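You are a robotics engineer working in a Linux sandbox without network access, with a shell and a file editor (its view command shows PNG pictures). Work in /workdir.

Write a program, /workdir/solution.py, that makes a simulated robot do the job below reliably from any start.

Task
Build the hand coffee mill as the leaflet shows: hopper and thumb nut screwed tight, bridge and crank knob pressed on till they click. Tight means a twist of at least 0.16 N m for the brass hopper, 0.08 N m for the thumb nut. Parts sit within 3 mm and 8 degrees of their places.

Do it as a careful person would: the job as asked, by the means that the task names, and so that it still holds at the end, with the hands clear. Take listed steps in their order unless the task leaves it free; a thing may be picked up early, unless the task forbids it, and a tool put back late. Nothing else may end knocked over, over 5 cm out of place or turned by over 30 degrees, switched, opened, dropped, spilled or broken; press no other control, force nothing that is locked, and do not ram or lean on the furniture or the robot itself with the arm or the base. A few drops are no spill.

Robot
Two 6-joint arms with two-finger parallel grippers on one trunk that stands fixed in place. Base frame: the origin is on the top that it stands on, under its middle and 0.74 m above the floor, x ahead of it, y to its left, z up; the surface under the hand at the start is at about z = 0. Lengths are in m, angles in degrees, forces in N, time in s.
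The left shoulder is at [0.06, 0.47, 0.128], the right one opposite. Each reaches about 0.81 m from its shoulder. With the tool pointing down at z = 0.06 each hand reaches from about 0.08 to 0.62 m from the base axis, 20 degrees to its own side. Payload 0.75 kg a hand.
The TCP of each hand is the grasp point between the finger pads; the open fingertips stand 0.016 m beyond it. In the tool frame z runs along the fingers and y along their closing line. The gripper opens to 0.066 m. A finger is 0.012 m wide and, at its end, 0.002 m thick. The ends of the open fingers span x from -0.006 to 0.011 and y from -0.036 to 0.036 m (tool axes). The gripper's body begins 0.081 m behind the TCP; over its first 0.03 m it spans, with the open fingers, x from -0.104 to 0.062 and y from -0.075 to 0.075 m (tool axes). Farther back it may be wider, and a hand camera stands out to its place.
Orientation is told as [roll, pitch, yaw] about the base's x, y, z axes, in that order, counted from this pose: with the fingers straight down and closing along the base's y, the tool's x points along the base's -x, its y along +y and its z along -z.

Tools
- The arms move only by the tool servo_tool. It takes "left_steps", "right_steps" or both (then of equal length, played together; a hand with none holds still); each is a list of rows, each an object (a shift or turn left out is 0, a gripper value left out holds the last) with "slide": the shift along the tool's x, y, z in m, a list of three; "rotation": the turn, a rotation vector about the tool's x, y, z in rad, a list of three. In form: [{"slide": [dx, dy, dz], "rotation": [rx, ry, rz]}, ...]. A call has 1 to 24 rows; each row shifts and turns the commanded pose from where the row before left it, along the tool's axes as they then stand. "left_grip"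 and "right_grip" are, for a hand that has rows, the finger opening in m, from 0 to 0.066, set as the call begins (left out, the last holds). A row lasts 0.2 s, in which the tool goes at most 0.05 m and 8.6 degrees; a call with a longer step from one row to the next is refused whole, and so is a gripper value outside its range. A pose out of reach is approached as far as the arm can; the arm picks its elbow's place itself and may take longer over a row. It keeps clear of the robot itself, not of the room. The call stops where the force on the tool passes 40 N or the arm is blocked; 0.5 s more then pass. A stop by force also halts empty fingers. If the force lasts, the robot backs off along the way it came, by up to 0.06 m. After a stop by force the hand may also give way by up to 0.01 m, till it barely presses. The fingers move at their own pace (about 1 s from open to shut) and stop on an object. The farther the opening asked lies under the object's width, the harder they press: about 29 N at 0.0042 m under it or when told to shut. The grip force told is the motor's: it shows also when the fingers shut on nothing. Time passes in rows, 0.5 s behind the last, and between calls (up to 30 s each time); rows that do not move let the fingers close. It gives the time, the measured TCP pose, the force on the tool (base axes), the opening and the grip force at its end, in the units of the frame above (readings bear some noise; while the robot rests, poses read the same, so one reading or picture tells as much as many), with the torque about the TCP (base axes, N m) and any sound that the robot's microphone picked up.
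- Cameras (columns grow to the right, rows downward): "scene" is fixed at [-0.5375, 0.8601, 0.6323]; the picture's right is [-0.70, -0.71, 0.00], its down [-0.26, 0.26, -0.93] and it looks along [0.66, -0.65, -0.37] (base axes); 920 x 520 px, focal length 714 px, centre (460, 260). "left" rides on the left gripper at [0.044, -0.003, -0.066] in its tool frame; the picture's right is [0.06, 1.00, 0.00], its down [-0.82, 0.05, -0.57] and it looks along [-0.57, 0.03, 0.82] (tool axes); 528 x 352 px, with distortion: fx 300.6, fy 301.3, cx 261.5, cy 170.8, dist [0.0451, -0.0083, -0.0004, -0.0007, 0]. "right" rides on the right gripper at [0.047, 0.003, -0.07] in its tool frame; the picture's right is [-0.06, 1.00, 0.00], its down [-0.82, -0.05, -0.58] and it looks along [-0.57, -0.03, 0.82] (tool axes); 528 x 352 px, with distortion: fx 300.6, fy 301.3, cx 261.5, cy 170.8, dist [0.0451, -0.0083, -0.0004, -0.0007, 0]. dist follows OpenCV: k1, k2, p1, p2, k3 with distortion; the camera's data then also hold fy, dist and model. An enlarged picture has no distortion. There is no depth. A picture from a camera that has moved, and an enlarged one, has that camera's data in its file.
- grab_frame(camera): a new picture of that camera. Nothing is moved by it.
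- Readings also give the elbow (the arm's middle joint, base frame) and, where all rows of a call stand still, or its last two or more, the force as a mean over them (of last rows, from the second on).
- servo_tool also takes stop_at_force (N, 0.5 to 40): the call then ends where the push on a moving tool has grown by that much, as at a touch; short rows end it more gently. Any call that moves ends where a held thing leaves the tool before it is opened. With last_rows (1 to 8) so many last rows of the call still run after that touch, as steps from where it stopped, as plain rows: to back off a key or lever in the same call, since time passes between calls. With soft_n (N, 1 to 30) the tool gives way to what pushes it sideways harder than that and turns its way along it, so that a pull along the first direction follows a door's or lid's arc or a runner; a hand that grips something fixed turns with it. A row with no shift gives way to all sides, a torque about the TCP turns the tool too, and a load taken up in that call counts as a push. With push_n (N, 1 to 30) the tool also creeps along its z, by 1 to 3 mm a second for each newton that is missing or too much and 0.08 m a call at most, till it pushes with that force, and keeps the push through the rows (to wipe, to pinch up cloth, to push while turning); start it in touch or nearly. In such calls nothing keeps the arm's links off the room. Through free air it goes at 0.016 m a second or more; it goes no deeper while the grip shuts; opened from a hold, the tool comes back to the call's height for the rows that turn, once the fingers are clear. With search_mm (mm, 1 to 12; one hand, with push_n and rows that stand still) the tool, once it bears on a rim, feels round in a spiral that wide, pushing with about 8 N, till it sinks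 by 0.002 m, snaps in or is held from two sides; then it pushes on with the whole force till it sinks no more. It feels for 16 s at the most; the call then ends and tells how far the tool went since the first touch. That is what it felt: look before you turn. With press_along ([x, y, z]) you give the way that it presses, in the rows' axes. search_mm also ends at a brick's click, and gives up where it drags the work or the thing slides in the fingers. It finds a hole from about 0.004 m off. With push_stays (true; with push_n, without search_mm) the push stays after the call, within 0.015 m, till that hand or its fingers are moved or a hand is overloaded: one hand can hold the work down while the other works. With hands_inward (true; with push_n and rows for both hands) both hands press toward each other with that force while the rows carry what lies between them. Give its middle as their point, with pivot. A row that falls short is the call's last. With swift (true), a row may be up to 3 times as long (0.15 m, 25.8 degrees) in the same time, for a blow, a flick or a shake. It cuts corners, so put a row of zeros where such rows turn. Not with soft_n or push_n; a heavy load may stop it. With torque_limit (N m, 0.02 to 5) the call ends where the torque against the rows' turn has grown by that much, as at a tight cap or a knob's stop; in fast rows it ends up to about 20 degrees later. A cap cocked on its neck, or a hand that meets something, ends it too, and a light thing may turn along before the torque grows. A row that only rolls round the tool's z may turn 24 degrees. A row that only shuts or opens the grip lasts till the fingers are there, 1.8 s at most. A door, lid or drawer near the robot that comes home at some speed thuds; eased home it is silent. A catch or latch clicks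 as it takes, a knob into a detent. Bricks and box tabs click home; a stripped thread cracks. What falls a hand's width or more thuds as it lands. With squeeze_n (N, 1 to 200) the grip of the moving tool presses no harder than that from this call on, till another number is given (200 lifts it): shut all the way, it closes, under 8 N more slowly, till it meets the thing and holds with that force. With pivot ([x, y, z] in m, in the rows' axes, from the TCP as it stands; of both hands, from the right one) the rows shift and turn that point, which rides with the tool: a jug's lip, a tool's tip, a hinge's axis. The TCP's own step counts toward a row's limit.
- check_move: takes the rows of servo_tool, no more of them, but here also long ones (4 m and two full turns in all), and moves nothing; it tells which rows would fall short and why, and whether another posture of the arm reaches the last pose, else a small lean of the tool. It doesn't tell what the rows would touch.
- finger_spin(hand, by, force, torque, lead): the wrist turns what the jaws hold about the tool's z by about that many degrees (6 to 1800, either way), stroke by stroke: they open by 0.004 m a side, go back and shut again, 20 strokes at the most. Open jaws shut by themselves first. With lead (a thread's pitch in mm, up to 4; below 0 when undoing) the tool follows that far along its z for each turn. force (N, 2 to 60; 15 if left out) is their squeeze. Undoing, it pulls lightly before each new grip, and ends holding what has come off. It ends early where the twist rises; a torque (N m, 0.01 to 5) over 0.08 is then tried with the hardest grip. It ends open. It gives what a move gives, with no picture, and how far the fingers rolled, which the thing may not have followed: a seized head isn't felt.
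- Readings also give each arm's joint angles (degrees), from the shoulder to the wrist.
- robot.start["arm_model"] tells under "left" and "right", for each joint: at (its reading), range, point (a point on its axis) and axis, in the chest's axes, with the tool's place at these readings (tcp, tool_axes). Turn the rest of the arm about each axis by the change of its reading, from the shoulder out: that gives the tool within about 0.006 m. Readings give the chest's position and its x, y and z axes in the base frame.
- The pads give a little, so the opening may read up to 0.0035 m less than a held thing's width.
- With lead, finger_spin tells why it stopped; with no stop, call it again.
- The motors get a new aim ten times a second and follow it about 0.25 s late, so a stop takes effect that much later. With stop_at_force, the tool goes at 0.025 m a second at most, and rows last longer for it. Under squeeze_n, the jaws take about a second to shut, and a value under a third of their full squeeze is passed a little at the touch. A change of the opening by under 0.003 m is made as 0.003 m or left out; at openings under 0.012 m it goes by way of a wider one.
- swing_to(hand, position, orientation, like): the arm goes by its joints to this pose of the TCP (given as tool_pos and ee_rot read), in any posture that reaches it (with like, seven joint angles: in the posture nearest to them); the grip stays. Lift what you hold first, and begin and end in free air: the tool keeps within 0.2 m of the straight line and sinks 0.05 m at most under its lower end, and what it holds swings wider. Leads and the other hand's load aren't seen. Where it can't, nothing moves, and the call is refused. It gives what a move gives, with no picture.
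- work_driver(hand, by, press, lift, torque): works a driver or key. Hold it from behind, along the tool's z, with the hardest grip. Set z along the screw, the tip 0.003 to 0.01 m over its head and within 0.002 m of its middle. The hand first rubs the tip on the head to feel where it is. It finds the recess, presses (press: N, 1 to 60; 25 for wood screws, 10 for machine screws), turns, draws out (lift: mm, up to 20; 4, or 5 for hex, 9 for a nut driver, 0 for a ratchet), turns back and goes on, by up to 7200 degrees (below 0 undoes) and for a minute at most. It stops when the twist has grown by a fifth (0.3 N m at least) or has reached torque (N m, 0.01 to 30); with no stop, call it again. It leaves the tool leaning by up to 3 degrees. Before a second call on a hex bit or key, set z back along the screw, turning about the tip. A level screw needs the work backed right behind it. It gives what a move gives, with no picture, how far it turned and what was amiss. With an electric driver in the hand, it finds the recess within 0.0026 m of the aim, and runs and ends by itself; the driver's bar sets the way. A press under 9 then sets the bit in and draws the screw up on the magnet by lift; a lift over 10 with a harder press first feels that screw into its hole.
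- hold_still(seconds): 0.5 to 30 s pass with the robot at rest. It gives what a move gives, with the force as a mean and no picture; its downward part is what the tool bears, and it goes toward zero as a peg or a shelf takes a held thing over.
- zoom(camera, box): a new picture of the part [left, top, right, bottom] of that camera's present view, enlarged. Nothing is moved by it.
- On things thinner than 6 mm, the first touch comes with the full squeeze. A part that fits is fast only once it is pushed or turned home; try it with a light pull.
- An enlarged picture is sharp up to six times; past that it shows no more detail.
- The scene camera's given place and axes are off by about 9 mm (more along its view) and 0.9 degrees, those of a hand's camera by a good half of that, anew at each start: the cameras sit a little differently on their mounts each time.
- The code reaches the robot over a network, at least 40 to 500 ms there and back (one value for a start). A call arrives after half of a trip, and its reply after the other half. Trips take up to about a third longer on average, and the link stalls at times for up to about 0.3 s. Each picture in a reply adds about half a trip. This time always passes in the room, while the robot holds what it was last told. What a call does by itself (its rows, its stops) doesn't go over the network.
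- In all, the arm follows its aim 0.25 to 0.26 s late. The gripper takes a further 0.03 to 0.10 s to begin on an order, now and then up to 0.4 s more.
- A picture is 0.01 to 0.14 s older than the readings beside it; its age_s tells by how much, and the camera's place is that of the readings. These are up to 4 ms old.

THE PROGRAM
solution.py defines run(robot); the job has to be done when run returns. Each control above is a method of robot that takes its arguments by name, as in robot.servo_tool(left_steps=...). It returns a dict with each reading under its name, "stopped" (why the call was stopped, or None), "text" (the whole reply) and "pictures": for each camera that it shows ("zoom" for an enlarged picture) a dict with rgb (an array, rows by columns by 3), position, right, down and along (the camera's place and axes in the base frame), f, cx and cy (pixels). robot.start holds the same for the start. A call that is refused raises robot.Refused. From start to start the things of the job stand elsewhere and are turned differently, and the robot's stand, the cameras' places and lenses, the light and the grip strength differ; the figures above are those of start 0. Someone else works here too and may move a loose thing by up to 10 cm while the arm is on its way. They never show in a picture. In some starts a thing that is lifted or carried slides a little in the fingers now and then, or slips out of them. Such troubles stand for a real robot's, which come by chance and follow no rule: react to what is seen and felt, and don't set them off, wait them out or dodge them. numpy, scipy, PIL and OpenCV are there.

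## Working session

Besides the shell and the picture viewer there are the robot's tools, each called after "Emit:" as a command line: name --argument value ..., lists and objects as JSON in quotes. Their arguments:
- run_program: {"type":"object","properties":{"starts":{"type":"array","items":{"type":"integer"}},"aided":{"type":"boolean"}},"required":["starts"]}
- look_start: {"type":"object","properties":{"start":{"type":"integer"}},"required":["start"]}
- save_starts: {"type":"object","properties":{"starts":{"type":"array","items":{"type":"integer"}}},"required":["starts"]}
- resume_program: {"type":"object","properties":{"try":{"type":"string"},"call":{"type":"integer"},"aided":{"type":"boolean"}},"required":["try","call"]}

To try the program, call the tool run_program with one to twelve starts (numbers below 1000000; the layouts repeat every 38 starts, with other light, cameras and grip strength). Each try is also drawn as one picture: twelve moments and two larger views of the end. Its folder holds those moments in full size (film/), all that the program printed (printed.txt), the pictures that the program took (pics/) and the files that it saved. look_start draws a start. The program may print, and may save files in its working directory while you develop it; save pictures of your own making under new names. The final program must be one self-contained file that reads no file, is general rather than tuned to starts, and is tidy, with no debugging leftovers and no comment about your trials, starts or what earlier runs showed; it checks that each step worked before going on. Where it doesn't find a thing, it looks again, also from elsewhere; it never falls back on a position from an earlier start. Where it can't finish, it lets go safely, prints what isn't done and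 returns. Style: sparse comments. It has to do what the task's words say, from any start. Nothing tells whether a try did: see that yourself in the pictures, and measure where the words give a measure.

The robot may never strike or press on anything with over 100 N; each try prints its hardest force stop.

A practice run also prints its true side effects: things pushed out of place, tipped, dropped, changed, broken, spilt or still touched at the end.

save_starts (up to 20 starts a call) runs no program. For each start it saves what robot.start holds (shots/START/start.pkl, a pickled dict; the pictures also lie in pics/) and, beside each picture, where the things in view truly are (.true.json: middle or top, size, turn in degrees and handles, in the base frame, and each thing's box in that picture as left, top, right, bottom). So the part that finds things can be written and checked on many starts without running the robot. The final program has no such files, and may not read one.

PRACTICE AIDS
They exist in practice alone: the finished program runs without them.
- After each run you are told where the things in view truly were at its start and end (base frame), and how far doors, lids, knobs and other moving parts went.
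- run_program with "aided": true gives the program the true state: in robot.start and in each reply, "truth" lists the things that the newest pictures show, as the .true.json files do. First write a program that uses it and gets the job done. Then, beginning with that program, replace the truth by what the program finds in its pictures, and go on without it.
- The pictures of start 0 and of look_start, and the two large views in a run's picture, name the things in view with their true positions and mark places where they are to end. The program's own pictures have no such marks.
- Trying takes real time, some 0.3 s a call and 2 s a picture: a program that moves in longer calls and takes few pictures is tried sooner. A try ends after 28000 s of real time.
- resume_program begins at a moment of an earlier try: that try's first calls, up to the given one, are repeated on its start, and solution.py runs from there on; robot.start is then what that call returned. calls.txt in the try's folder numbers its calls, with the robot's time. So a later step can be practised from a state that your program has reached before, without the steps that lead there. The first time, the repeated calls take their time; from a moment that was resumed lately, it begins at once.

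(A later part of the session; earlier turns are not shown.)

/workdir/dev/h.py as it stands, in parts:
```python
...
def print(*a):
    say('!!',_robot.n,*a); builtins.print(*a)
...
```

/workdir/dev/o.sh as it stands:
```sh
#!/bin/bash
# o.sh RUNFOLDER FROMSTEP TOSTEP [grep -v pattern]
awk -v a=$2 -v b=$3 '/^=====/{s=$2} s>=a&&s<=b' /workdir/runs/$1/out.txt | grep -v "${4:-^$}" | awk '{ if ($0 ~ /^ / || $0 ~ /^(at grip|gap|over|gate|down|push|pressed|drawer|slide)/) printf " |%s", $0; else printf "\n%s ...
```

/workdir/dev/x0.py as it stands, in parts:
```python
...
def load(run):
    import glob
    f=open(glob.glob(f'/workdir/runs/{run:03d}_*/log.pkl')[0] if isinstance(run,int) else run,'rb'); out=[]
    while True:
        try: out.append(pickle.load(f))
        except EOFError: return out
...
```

View /tmp/a.png

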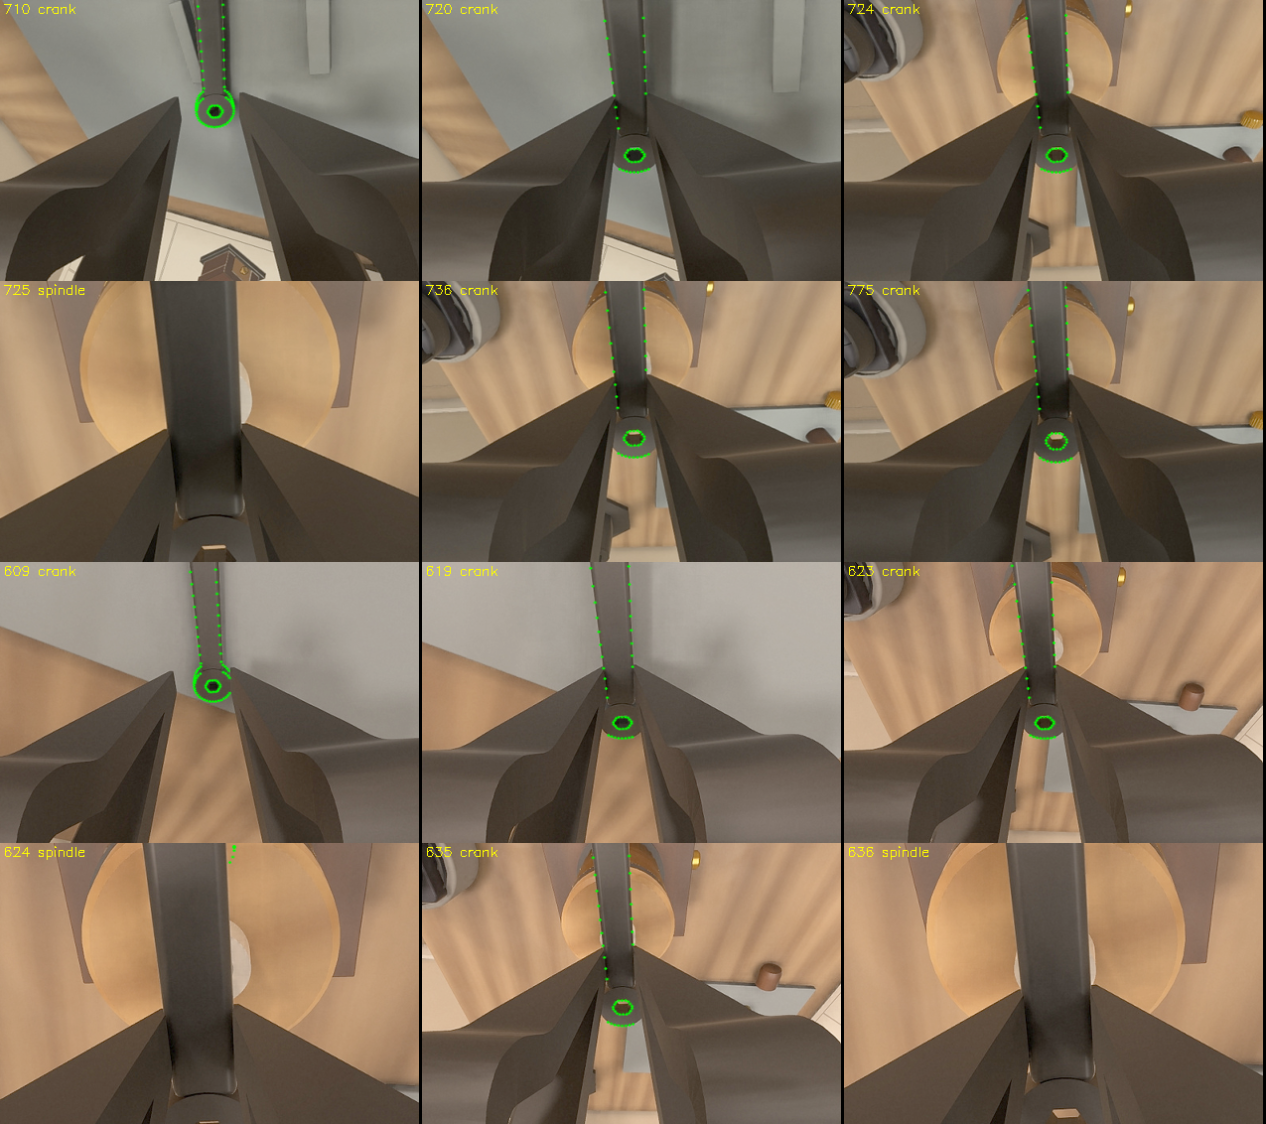

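```bash
cd /workdir; W=700 dev/o.sh 042_start39 5 5 | head -8; for s in 38 58 62 54 63; do echo "## $s"; grep -B4 -A7 "passed its limit" runs/042_start$s/out.txt | cut -c1-60 | tr '\n' '|' | sed 's/  */ /g'; echo; done; echo; for s in 38 39 44 58 71 62 54 63 47; do echo -n "$s: "; grep "^pressed" runs/042_start$s/out.txt | awk '{printf "%s:%s ", substr($2,1,4), $NF}'; echo; done
```

```text
===== 5 the spindle call 229 t 552 | see#231 spindle 0.76 
examined spindle 0.76 0.50 1 spindle [447.5 347.1 70.7] 0.54
grip spindle 0.171 (0.00 0.020 [17.7 10.6 88.2 -0.5 80.5 3.5]) | see#233 spindle 0.70 148 [-2.0 0 -0.5 0.2 -0.1 0.0] |at grip [-0.60 0.03 0.24] |gap 6.7 | held#238 spindle 0.72 77 [0.64 -0.11 0.75 0.03 0.17 0.00] | see#240 mill 0.81 320 [0.16 -0.18 0.03 -0.02 -0.03 -0.10] | held#241 spindle 0.84 77 [0.02 0.16 0.32 -0.11 -0.13 0.00] |over 0.084 [0.1 0.1 2.5 0.1 0.0 0.2] |gate 0.084 0 -3.3 |down 0.078 2.52 |push 7 20.4 5.3 |push 14 18.2 14.8 |push 14 18.0 12.2 |push 21 13.0 17.0 |push 21 12.5 16.7 |push 28 11.3 21.9 |push 33 0.99 19.9 |push 33 -3.9 27.0 
!! 257 Trouble: the left arm stopped in row 3 (left hand): the force on the tool passed its limit at 40 N (the readings are from after the stop).
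!! 258 Trouble: there is no place to put the spindle down.
try spindle 0.38 [179.6 318.4 70.5]
examined spindle 0.141
## 38
push 7 1.21 7.2 |push 14 1.12 16.3 |push 21 1.12 21.6 |push 28 1.02 27.7 |!! 386 Trouble: the left arm stopped in row 3 (left hand): t|push 7 1.21 11.2 |push 7 1.21 10.3 |push 14 1.13 16.6 |push 21 1.13 21.4 |push 28 1.03 28.8 |push 33 1.04 37.5 |pressed ring burr 1.04|
## 58
push 7 0.79 7.3 |push 14 0.79 12.4 |push 21 0.81 18.4 |push 28 0.97 27.5 |!! 417 Trouble: the left arm stopped in row 3 (left hand): t|push 7 0.80 2.44 |push 7 0.76 13.3 |push 14 0.78 15.2 |push 21 0.81 23.7 |push 28 0.91 26.5 |push 33 0.97 36.0 |pressed ring burr 0.97|--|push 7 2.72 7.9 |push 14 2.68 14.8 |push 21 2.68 20.1 |push 28 2.40 29.8 |!! 604 Trouble: the left arm stopped in row 5 (left hand): t|push 7 1.22 11.2 |push 7 0.70 12.5 |push 14 0.45 15.2 |push 21 0.38 19.4 |pressed bearing 0.38|TRUE case [196.0 2.0] y89 t0 z0..90 | drawer [16.0 0.0] y89 |===== 11 the lid call 617 t 1220|
## 62
push 21 12.8 16.7 |push 21 5.1 13.7 |push 21 5.0 18.4 |push 28 3.3 29.5 |!! 552 Trouble: the left arm stopped in row 4 (left hand): t|push 7 15.6 4.5 |push 7 8.6 6.7 |push 7 3.1 9.8 |push 7 3.1 12.6 |push 14 3.1 16.4 |push 21 3.1 22.1 |push 28 2.94 34.4 |
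## 54
push 14 2.17 12.2 |push 21 0.97 17.1 |push 21 0.97 18.0 |push 28 0.97 28.1 |!! 312 Trouble: the left arm stopped in row 4 (left hand): t|push 7 0.86 7.3 |push 14 0.77 15.3 |push 21 0.67 20.2 |pressed spindle 0.67|TRUE case [195.0 14.0] y92 t0 z0..90 | drawer [16.0 0.0] y92|===== 6 the cone burr call 324 t 688| see#326 cone burr 0.30 |--|push 7 1.67 12.0 |push 14 1.67 15.9 |push 21 1.57 22.9 |push 28 1.57 31.7 |!! 443 Trouble: the left arm stopped in row 6 (left hand): t|push 7 1.60 10.3 |push 7 1.58 10.3 |push 14 1.59 18.4 |push 21 1.49 25.6 |push 28 1.49 28.4 |!! 455 Trouble: the left arm stopped in row 4 (left hand): t|push 7 1.62 7.0 |push 7 1.59 9.3 |push 14 1.50 18.2 |push 21 1.39 23.7 |push 28 1.38 29.8 |!! 468 Trouble: the left arm stopped in row 5 (left hand): t|push 7 1.61 5.1 |push 7 1.39 12.0 |push 14 1.50 19.0 |push 21 1.39 24.3 |push 28 1.39 29.4 |push 33 1.39 37.4 |pressed ring burr 1.39|
## 63
push 21 5.0 18.6 |push 21 4.8 21.0 |push 28 2.86 26.0 |push 28 2.66 28.0 |!! 546 Trouble: the left arm stopped in row 4 (left hand): t|push 7 21.1 4.1 |push 7 14.4 2.30 |push 7 7.6 3.9 |push 7 -0.115 2.33 |push 7 -0.101 14.4 |push 14 -0.206 18.2 |push 21 -0.102 20.2 |

38: bear:0.228 spin:0.26 cone:0.76 ring:1.04 ring:0.67 brid:1.25 bear:0.46 lid:0.71 spac:-0.221 
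39: bear:-0.023 
44: bear:0.170 spin:0.62 cone:0.069 ring:-0.101 brid:-0.70 bear:2.63 bear:0.54 lid:0.31 spac:-0.053 cran:0.38 
58: bear:-0.154 spin:0.68 cone:0.80 ring:0.97 ring:1.16 ring:0.73 brid:-0.33 bear:2.93 bear:0.38 lid:-0.102 spac:-0.38 
71: bear:0.34 spin:0.43 cone:0.125 ring:0.55 brid:-0.70 bear:0.35 lid:-0.78 spac:-0.31 cran:0.35 thum:-0.84 
62: bear:0.103 spin:0.58 cone:0.38 ring:0.30 brid:0.56 bear:2.94 bear:0.73 lid:-0.224 spac:0.33 cran:0.67 
54: bear:0.247 spin:0.67 cone:0.52 ring:1.58 ring:1.26 ring:1.61 ring:1.71 ring:1.39 ring:1.29 ring:1.51 ring:1.40 ring:1.66 brid:0.25 bear:0.74 lid:0.035 spac:-0.73 
63: bear:-0.118 spin:0.44 cone:0.127 ring:-0.30 brid:0.50 bear:-0.102 lid:0.40 spac:-0.35 cran:0.075 thum:-0.89 
47: bear:0.149 spin:-0.196 cone:0.082 ring:0.48 brid:0.41 bear:0.51 lid:0.33 spac:0.166 
```

```bash
cd /workdir; W=900 dev/o.sh 042_start43 3 3 | head -12; W=500 dev/o.sh 042_start45 3 3 | head -8; grep -n "short" runs/042_start45/calls.txt | head -3; python3 - <<'E'
import sys; sys.path.insert(0,'/workdir/dev')
import x0
for n,name,kw,d in x0.load('/workdir/runs/042_start45/log.pkl'):
    if 'short' in d.get('text',''): print(n,len(kw.get('left_steps',[])),d['text'][:500]); break
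E
```

```text
===== 3 the drawer call 190 t 471 | see#192 mill 0.82 286 [-0.10 0.92 0.15 0.08 -0.09 0.07] | see#195 drawer 0.78 | knob ends [0.85 0.00] | see#197 drawer 0.65 | knob ends [0.81 0.00]
examined drawer 0.65 0.30 2 drawer [237.3 352.1 30.8] 1.84
grip drawer 6.5 (0.00 0.066 [36.0 -20.1 140.9 1.2 59.1 113.3]) | see#199 drawer 0.71 186 [1.8 0.6 -0.7 0.5 -0.2 0.1] |at grip [0.89 -0.90 -0.66] |gap 55.1 | held#209 drawer 0.62 186 [-0.68 -0.72 0.16 0.47 0.04 0.52] | held#212 drawer 0.62 186 [0.20 0.06 0.50 -0.42 -0.31 -0.03] |drawer (100 2 -4 8) [-0.2 -0.2 -2.2 -0.1 0.1 0] |drawer (97 0 -4 8) [0.7 1.4 0.0 0.1 0.2 0.1] |drawer (88.5 0 -4 8) [0.42 1.00 -0.15 -0.17 0.01 0.27] |drawer (88.5 0 1.50 8) [-0.1 -2.8 -0.3 -0.5 -0.2 0.3] |drawer (86.5 0 1.50 3) [-0.7 -2.1 0.1 -0.3 0 0.6] |drawer (80 0 1 0) [0.56 -1.16 -0.63 -0.26 -0.05 0.37] |drawer (66) [1.8 0.1 -0.8 -0.1 0 0.5] |drawer (46) [0.08 -1.14 -0.13 -0.12 0.04 0.16] | see#229 mill 0.79 291 [0.17 -0.11 0.14 0.00 0.04 0.04] |drawer out 1 0.90 |drawer out 3 0.96 |drawer out 5 -6.4 | see#240 mill 0.76 372 [-8.2 -1.5 0.0 0.0 -0.1 -1.1] | see#242 case 0.80 404 [-8.8 -1.5 -1.2 0.1 0.0 -1.1] |
!! 242 Trouble: the mill was not where it had been. | see#245 mill 0.82 314 [0.16 0.17 -0.16 0.12 -0.11 0.09] |drawer out 1 2.42 |drawer out 3 1.31 |drawer out 5 -11.2 | see#256 mill 0.78 365 [-13.4 -1.8 0.5 0.0 0.0 -1.3] | see#258 case 0.81 407 [-13.5 -2.5 -0.7 0.0 0.1 -1.4] | misfit 630
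!! 258 Trouble: the mill was not where it had been. | see#261 mill 0.81 291 [0.07 0.09 -0.96 0.02 -0.07 0.11] |drawer out 1 2.57 |drawer out 3 0.60 |drawer out 5 -10.6 | see#272 mill 0.78 364 [-12.9 -1.2 0.9 0.1 0 -1.1] | see#274 case 0.81 407 [-13.2 -1.4 -0.1 0.1 0.1 -1.1] | misfit 604
!! 274 Trouble: the mill was not where it had been. | see#277 mill 0.82 295 [0.43 0.12 -0.45 0.15 -0.10 0.06] |drawer out 1 1.79 |drawer out 3 1.75 |drawer out 5 -7.4 | see#288 mill 0.79 366 [-9.2 -0.7 0.1 0.0 0.0 -0.8] | see#290 case 0.80 400 [-9.5 -1.1 -0.2 0.1 0.2 -0.7] | misfit 285
!! 290 Trouble: the mill was not where it had been.
TRUE case [144.0 -5.0] y89 t0 z0..90 | drawer [17.0 -1.0] y89 t0 z14..54
!! 292 Not done from the drawer

===== 3 the drawer call 151 t 408 | see#153 mill 0.86 238 [-0.57 0.16 -0.33 0.02 0.04 0.11] | see#156 drawer 0.79 | knob ends [1.00 0.00] | see#158 drawer 0.77 | knob ends [1.00 0.00]
examined drawer 0.77 0.37 2 drawer [209.4 366.5 27.2] 10.7
grip drawer 12.1 (0.00 0.066 [41.6 -35.3 152.2 -11.9 54.4 -68.2]) | see#161 drawer 0.72 185 [0.4 -0.2 0.5 0.7 -1.4 0.5]
!! 163 Trouble: the left arm fell short. | see#167 mill 0.89 167 [-0.04 0.05 0.05 0.02 0.07 0.03] | see#170 drawer 0.76 | knob ends [1.00 0.00] | see#172 drawer 0.74 | knob ends [1.00 0.00]
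examined drawer 0.74 0.36 2 drawer [209.5 366.7 27.2] 10.4
grip drawer 15.9 (0.00 0.066 [43.4 -34.6 152.1 -11.0 53.5 -67.2]) | see#175 drawer 0.68 148 [0.7 0.5 1.5 2.2 -1.6 1.0]
!! 179 Trouble: the left arm fell short. | see#183 mill 0.88 131 [-0.12 -0.06 0.18 -0.01 0.01 0.00] | see#186 drawer 0.77 | knob ends [1.00 0.00] | see#188 drawer 0.73 | knob ends [1.00 0.00]
163 9 time: 367.2
left_tool_pos: [0.2152, 0.3761, 0.0609]
left_ee_rot: [12.9, 7.5, -114.9]
left_ft_force: [1.0, -2.3, 4.7]
left_torque: [0.13, 0.2, 0.1]
left_finger_gap: 0.0655
left_gripper_force: 0.0
left_joint angles: [43.3, -32.6, 0.0, 154.6, -14.7, 48.9, -63.6]
left_elbow: [-0.0211, 0.5469, 0.4131]
left hand out of reach, approached as far as the arm can: row 4 (row 4: the arm would meet the robot's body; short by 0.007 m and 0.0 degrees)
right_tool_pos: [0.3224, -0.3937, 0.2608]
right_ee_rot: [0.
```

```bash
cd /workdir; for s in 44 71 62; do echo "## $s"; grep -B5 -A9 "left the tool" runs/042_start$s/out.txt | cut -c1-110 | sed 's/  */ /g'; done | head -75; python3 - <<'E'
import sys; sys.path.insert(0,'/workdir/dev')
import x0
for s in (44,71,62):
  prev=None
  for n,name,kw,d in x0.load(f'/workdir/runs/042_start{s}/log.pkl'):
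    if 'left the tool' in d.get('text',''):
        side='left' if 'left_steps' in kw else 'right'
        print(s,n,len(kw[side+'_steps']),prev[side+'_tool_pos'],prev[side+'_finger_gap'],'->',d[side+'_tool_pos'],d[side+'_finger_gap'],[l for l in d['text'].split('\n') if 'heard' in l or 'stopped' in l])
    if 'left_tool_pos' in d: prev=d
E
```

```text
## 44
grip case 8.8 (8.0 0.065 [54.0 40.7 49.0 2.6 83.5 2.6])
 see#129 case 0.80 299 [-1.09 0.13 0.25 -0.09 0.17 -0.01]
at grip [0.3 -0.1 1.5]
gap 52.7
slide [-190.8 2.6 0.0 0.0 0.0 73.1]
!! 138 Trouble: the right arm stopped in row 13 (right hand): the held thing left the tool.
 see#143 case 0.33 378 [44.8 0.4 -14.2 2.9 -1.6 -14.1]
 see#145 case 0.81 428 
 misfit 3
grip case 2.58 (0.00 0.065 [63.2 31.6 64.6 2.2 85.5 -34.4])
 see#147 case 0.79 302 [-0.43 0.54 0.31 -0.01 -0.06 0.09]
at grip [0.46 -0.12 0.26]
gap 52.4
slide [-85.7 -18.2 0.0 0.0 0.0 42.3]
slide [3.8 0.4 0.0 0.0 0.0 -0.4]
--
grip hopper 0.54 (0.00 0.066 [35.4 3.8 110.3 2.3 67.6 -7.0])
 see#434 hopper 0.50 224 [-0.41 -0.20 -1.06 0.02 -0.04 0.01]
at grip [0.05 -0.40 0.25]
gap 59.2
 held#442 hopper 0.55 222 [-0.62 0.16 0.12 -0.51 -0.16 -0.00]
!! 443 Trouble: the left arm stopped in row 6 (left hand): the held thing left the tool.
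examined hopper 0.144
try hopper 0.74 [327.1 241.3 40.3]
 see#452 hopper 0.67 
examined hopper 0.67 0 1 hopper [326.3 241.0 39.2] 0.40
grip hopper 0.43 (0.00 0.066 [39.9 4.0 110.0 2.3 67.7 -2.5])
 see#454 hopper 0.50 224 [-0.01 -0.14 -0.87 -0.00 -0.14 0.00]
at grip [-0.48 -0.09 0.61]
gap 59.2
 held#461 hopper 0.52 221 [-0.55 0.29 -0.08 -0.28 -0.15 0.00]
## 71
grip bearing inf False
grip bearing 64.8 (55.0 0.034 [45.2 4.4 133.5 57.7 28.1 83.9])
 see#603 bearing 0.72 121 [-0.49 -0.53 0.77 -0.54 0.01 0.50]
at grip [4.0 -3.3 -2.4]
gap 18.6
!! 612 Trouble: the left arm stopped in row 4 (left hand): the held thing left the tool.
 see#616 bearing 0.39 
 see#618 bearing 0.85 
examined bearing 0.85 0.32 2 bearing [260.8 108.6 4.5] 0.94
grip bearing 0.066 (0.00 0.034 [61.3 20.2 99.9 0.1 58.5 -0.0])
 see#620 bearing 0.92 118 [0.5 1.0 1.4 -0.1 -0.1 0.0]
at grip [-2.0 0.1 -0.8]
gap 20.4
 held#630 bearing 0.89 104 [-0.23 0.01 -0.04 -0.25 -0.02 -0.00]
 see#633 mill 0.71 270 [1.4 1.5 0.0 0.1 -0.0 0.1]
## 62
grip case 21.6 (8.0 0.065 [49.8 47.7 36.5 3.5 90.1 -29.0])
 see#127 case 0.80 295 [1.7 0.1 0.0 0.1 -0.1 0.2]
at grip [0.18 0.06 1.09]
gap 52.3
slide [-233.0 -15.4 0.0 0.0 0.0 73.0]
!! 133 Trouble: the left arm stopped in row 18 (left hand): the held thing left the tool.
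 see#137 case 0.80 411 [36.5 -0.9 -0.0 0.0 -0.0 2.0]
 misfit -1
grip case 2.75 (0.00 0.065 [64.0 35.4 58.5 -0.5 87.3 -41.7])
 see#139 case 0.79 296 [1.4 0.2 0.4 0.2 -0.0 -0.0]
at grip [-0.11 -0.11 -0.69]
gap 52.6
slide [-95.3 -5.9 0.0 0.0 0.0 47.0]
slide [-0.2 -3.3 0.0 0.0 0.0 -0.4]
 see#153 case 0.79 404 [0.7 0.6 0.1 -0.1 -0.0 9.9]
44 138 22 [0.3855, -0.006, 0.0989] 0.0527 -> [0.2373, 0.0066, 0.1139] 0.0 ['stopped in row 13 (right hand): the held thing left the tool; the commanded pose is now the measured one']
44 443 23 [0.3378, 0.2645, 0.0714] 0.0592 -> [0.2505, 0.1685, 0.1691] 0.0 ['stopped in row 6 (left hand): the held thing left the tool; the commanded pose is now the measured one']
71 612 7 [0.2643, 0.1423, 0.0234] 0.0186 -> [0.2603, 0.1442, 0.0351] 0.0 ['stopped in row 4 (left hand): the held thing left the tool; the commanded pose is now the measured one']
62 133 24 [0.426, 0.0164, 0.0966] 0.0523 -> [0.2552, 0.0111, 0.1051] 0.0 ['stopped in row 18 (left hand): the held thing left the tool; the commanded pose is now the measured one']
```

```bash
cd /workdir; awk '/===== 14/,0' runs/042_start44/out.txt | grep -v "^grip.*inf" | cut -c1-120 | sed 's/  */ /g' | head -44 | cut -c1-100; echo; awk '/===== 14/,0' runs/042_start62/out.txt | cut -c1-120 | head -12;  for s in 71 63; do awk '/===== 14/,/===== 15/' runs/042_start$s/out.txt | grep -E "built.*crank|stroke|twist" | cut -c1-100; done
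```

```text
===== 14 the thumb nut call 726 t 1531
 see#729 mill 0.65 450 [0.40 1.17 -0.58 -0.06 0.20 -0.05]
 built#730 crank 0.75 153 [0.2 -1.1 0.3 -5.7 1.7 -3.2]
 see#738 thumb nut 0.83 
 nut end 0.43 0.46
 see#740 thumb nut 0.73 
 nut end -0.45 0.57
examined thumb nut 0.73 0.35 2 thumb nut [522.1 -247.2 10.3] 89.7
grip thumb nut 137.6 (110.0 0.036 [22.4 20.8 101.3 11.1 34.8 21.1])
 see#744 thumb nut 0.66 85 [-0.82 0.59 -0.28 -0.01 -0.72 0.54]
at grip [-0.31 0.99 -0.46]
gap 22.4
 held#754 thumb nut 0.67 63 [0.45 0.53 -1.26 -0.05 0.17 0.29]
grip thumb nut 42.3 (35.0 0.036 [47.7 39.8 84.4 30.5 105.4 -151.8])
grip thumb nut 43.3 (35.0 0.036 [98.8 19.0 124.4 -54.6 71.5 142.5])
grip thumb nut 50.6 (35.0 0.036 [95.1 3.5 152.1 -97.3 47.9 150.7])
grip thumb nut 63.9 (55.0 0.036 [47.2 -4.9 146.5 73.2 30.1 96.7])
grip thumb nut 44.9 (35.0 0.036 [31.7 10.1 140.8 79.9 57.8 -144.4])
grip thumb nut 43.0 (35.0 0.036 [36.0 25.8 111.5 49.7 82.2 -142.6])
grip thumb nut 58.6 (55.0 0.036 [62.9 17.4 114.1 40.4 70.3 23.6])
grip thumb nut 58.7 (55.0 0.036 [111.8 11.6 123.6 -42.1 60.8 -28.8])
grip thumb nut 44.2 (35.0 0.036 [120.3 11.6 138.0 -70.8 59.7 144.1])
grip thumb nut 42.0 (35.0 0.036 [39.1 40.7 80.6 24.2 111.1 -157.5])
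grip thumb nut 45.5 (35.0 0.036 [49.7 46.5 70.2 8.2 120.7 167.9])
grip thumb nut 51.4 (45.0 0.036 [62.1 37.2 81.7 -10.5 107.4 143.3])
 see#761 thumb nut 0.54 
 nut end 0.40 0.050
 see#763 thumb nut 0.37 
 nut end 0.94 -0.30
examined thumb nut 0.30
try thumb nut 0.60 [255.7 -198.3 6.7]
 see#769 thumb nut 0.56 
 nut end 0.41 0.020
 see#771 thumb nut 0.36 
 nut end 0.40 -0.28
examined thumb nut 0.31
try thumb nut 0.52 [253.3 -197.8 13.4]
 see#778 thumb nut 0.36 
 nut end 0.35 -0.010
 see#780 thumb nut 0.31 
 nut end 0.72 0.100
examined thumb nut 0.27
try thumb nut 0.56 [256.2 -197.5 14.1]
 see#787 thumb nut 0.29 

===== 14 the thumb nut call 716 t 1507
 see#719 mill 0.67 459 [1.28 -0.44 0.22 -0.10 0.03 -0.03]
 built#720 crank 0.76 155 [0.3 -0.9 0.8 -8.0 1.4 -1.8]
!! 720 Trouble: the left arm has no free way.
 see#723 mill 0.65 453 [-0.16 0.29 -0.08 0.05 -0.04 0.01]
 built#724 crank 0.76 155 [0.02 0.01 -0.05 -0.05 -0.20 0.02]
!! 724 Trouble: the left arm has no free way.
 see#727 mill 0.65 454 [-0.08 -0.25 -0.01 0.01 0.02 -0.05]
 built#728 crank 0.78 156 [-0.04 0.19 0.19 0.15 -0.02 0.07]
!! 728 Trouble: the left arm has no free way.
 see#731 mill 0.66 454 [0.00 0.26 0.10 -0.01 -0.02 0.02]
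 built#732 crank 0.77 156 [-0.02 -0.06 -0.00 -0.09 -0.03 -0.04]
 built#792 crank 0.80 151 [0.6 -1.6 0.4 -7.2 2.2 -0.1]
stroke 0 False 159.7 0.119 idle 0.133 22.8 [0.80 -0.41 0.74]
stroke 1 False 159.5 0.175 idle 0.125 22.4 [0.98 -1.28 -1.14]
stroke 2 False 159.0 0.168 idle 0.137 22.8 [0.39 -1.29 0.55]
stroke 3 False 159.4 0.132 idle 0.133 22.9 [0.50 -0.58 -0.28]
stroke 4 False 160.2 0.139 idle 0.122 23.2 [0.7 -1.4 -0.4]
stroke 5 False 159.8 0.124 idle 0.147 22.8 [0.29 -0.75 0.44]
stroke 6 False 159.5 0.34 idle 0.140 21.4 [-1.9 5.6 -0.9]
 built#696 crank 0.73 152 [0.8 -1.4 0.4 -6.3 0.4 7.3]
stroke 0 False 159.5 0.109 idle 0.133 22.4 [0.64 0.14 -0.54]
stroke 1 False 159.8 0.099 idle 0.080 22.4 [0.8 -1.7 -1.1]
stroke 2 False 159.6 0.115 idle 0.118 22.8 [0.4 0.0 -1.5]
stroke 3 False 159.8 0.131 idle 0.097 22.8 [0.75 -1.26 -0.55]
stroke 4 False 159.9 0.112 idle 0.105 23.1 [0.66 -1.06 -1.29]
stroke 5 False 160.0 0.110 idle 0.135 22.8 [0.35 -0.57 -0.48]
stroke 6 False 160.0 0.210 idle 0.118 22.4 [0.26 -0.56 -0.79]
stroke 7 True -139.3 -0.141 idle 0.099 22.8 [-1.3 -0.4 1.0]
  twist -135.8 0.179 22.8
  twist -132.2 0.210 22.8
  twist -128.5 0.208 22.8
  twist -125.1 0.180 22.8
  twist -121.5 0.208 22.8
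  twist -117.9 0.202 22.8
  twist -114.4 0.159 22.8
  twist -110.6 0.140 22.8
  twist -106.9 0.159 22.8
  twist -103.3 0.139 22.8
  twist -99.4 0.156 23.1
  twist -95.6 0.218 23.1
  twist -92.4 0.25 23.1
```

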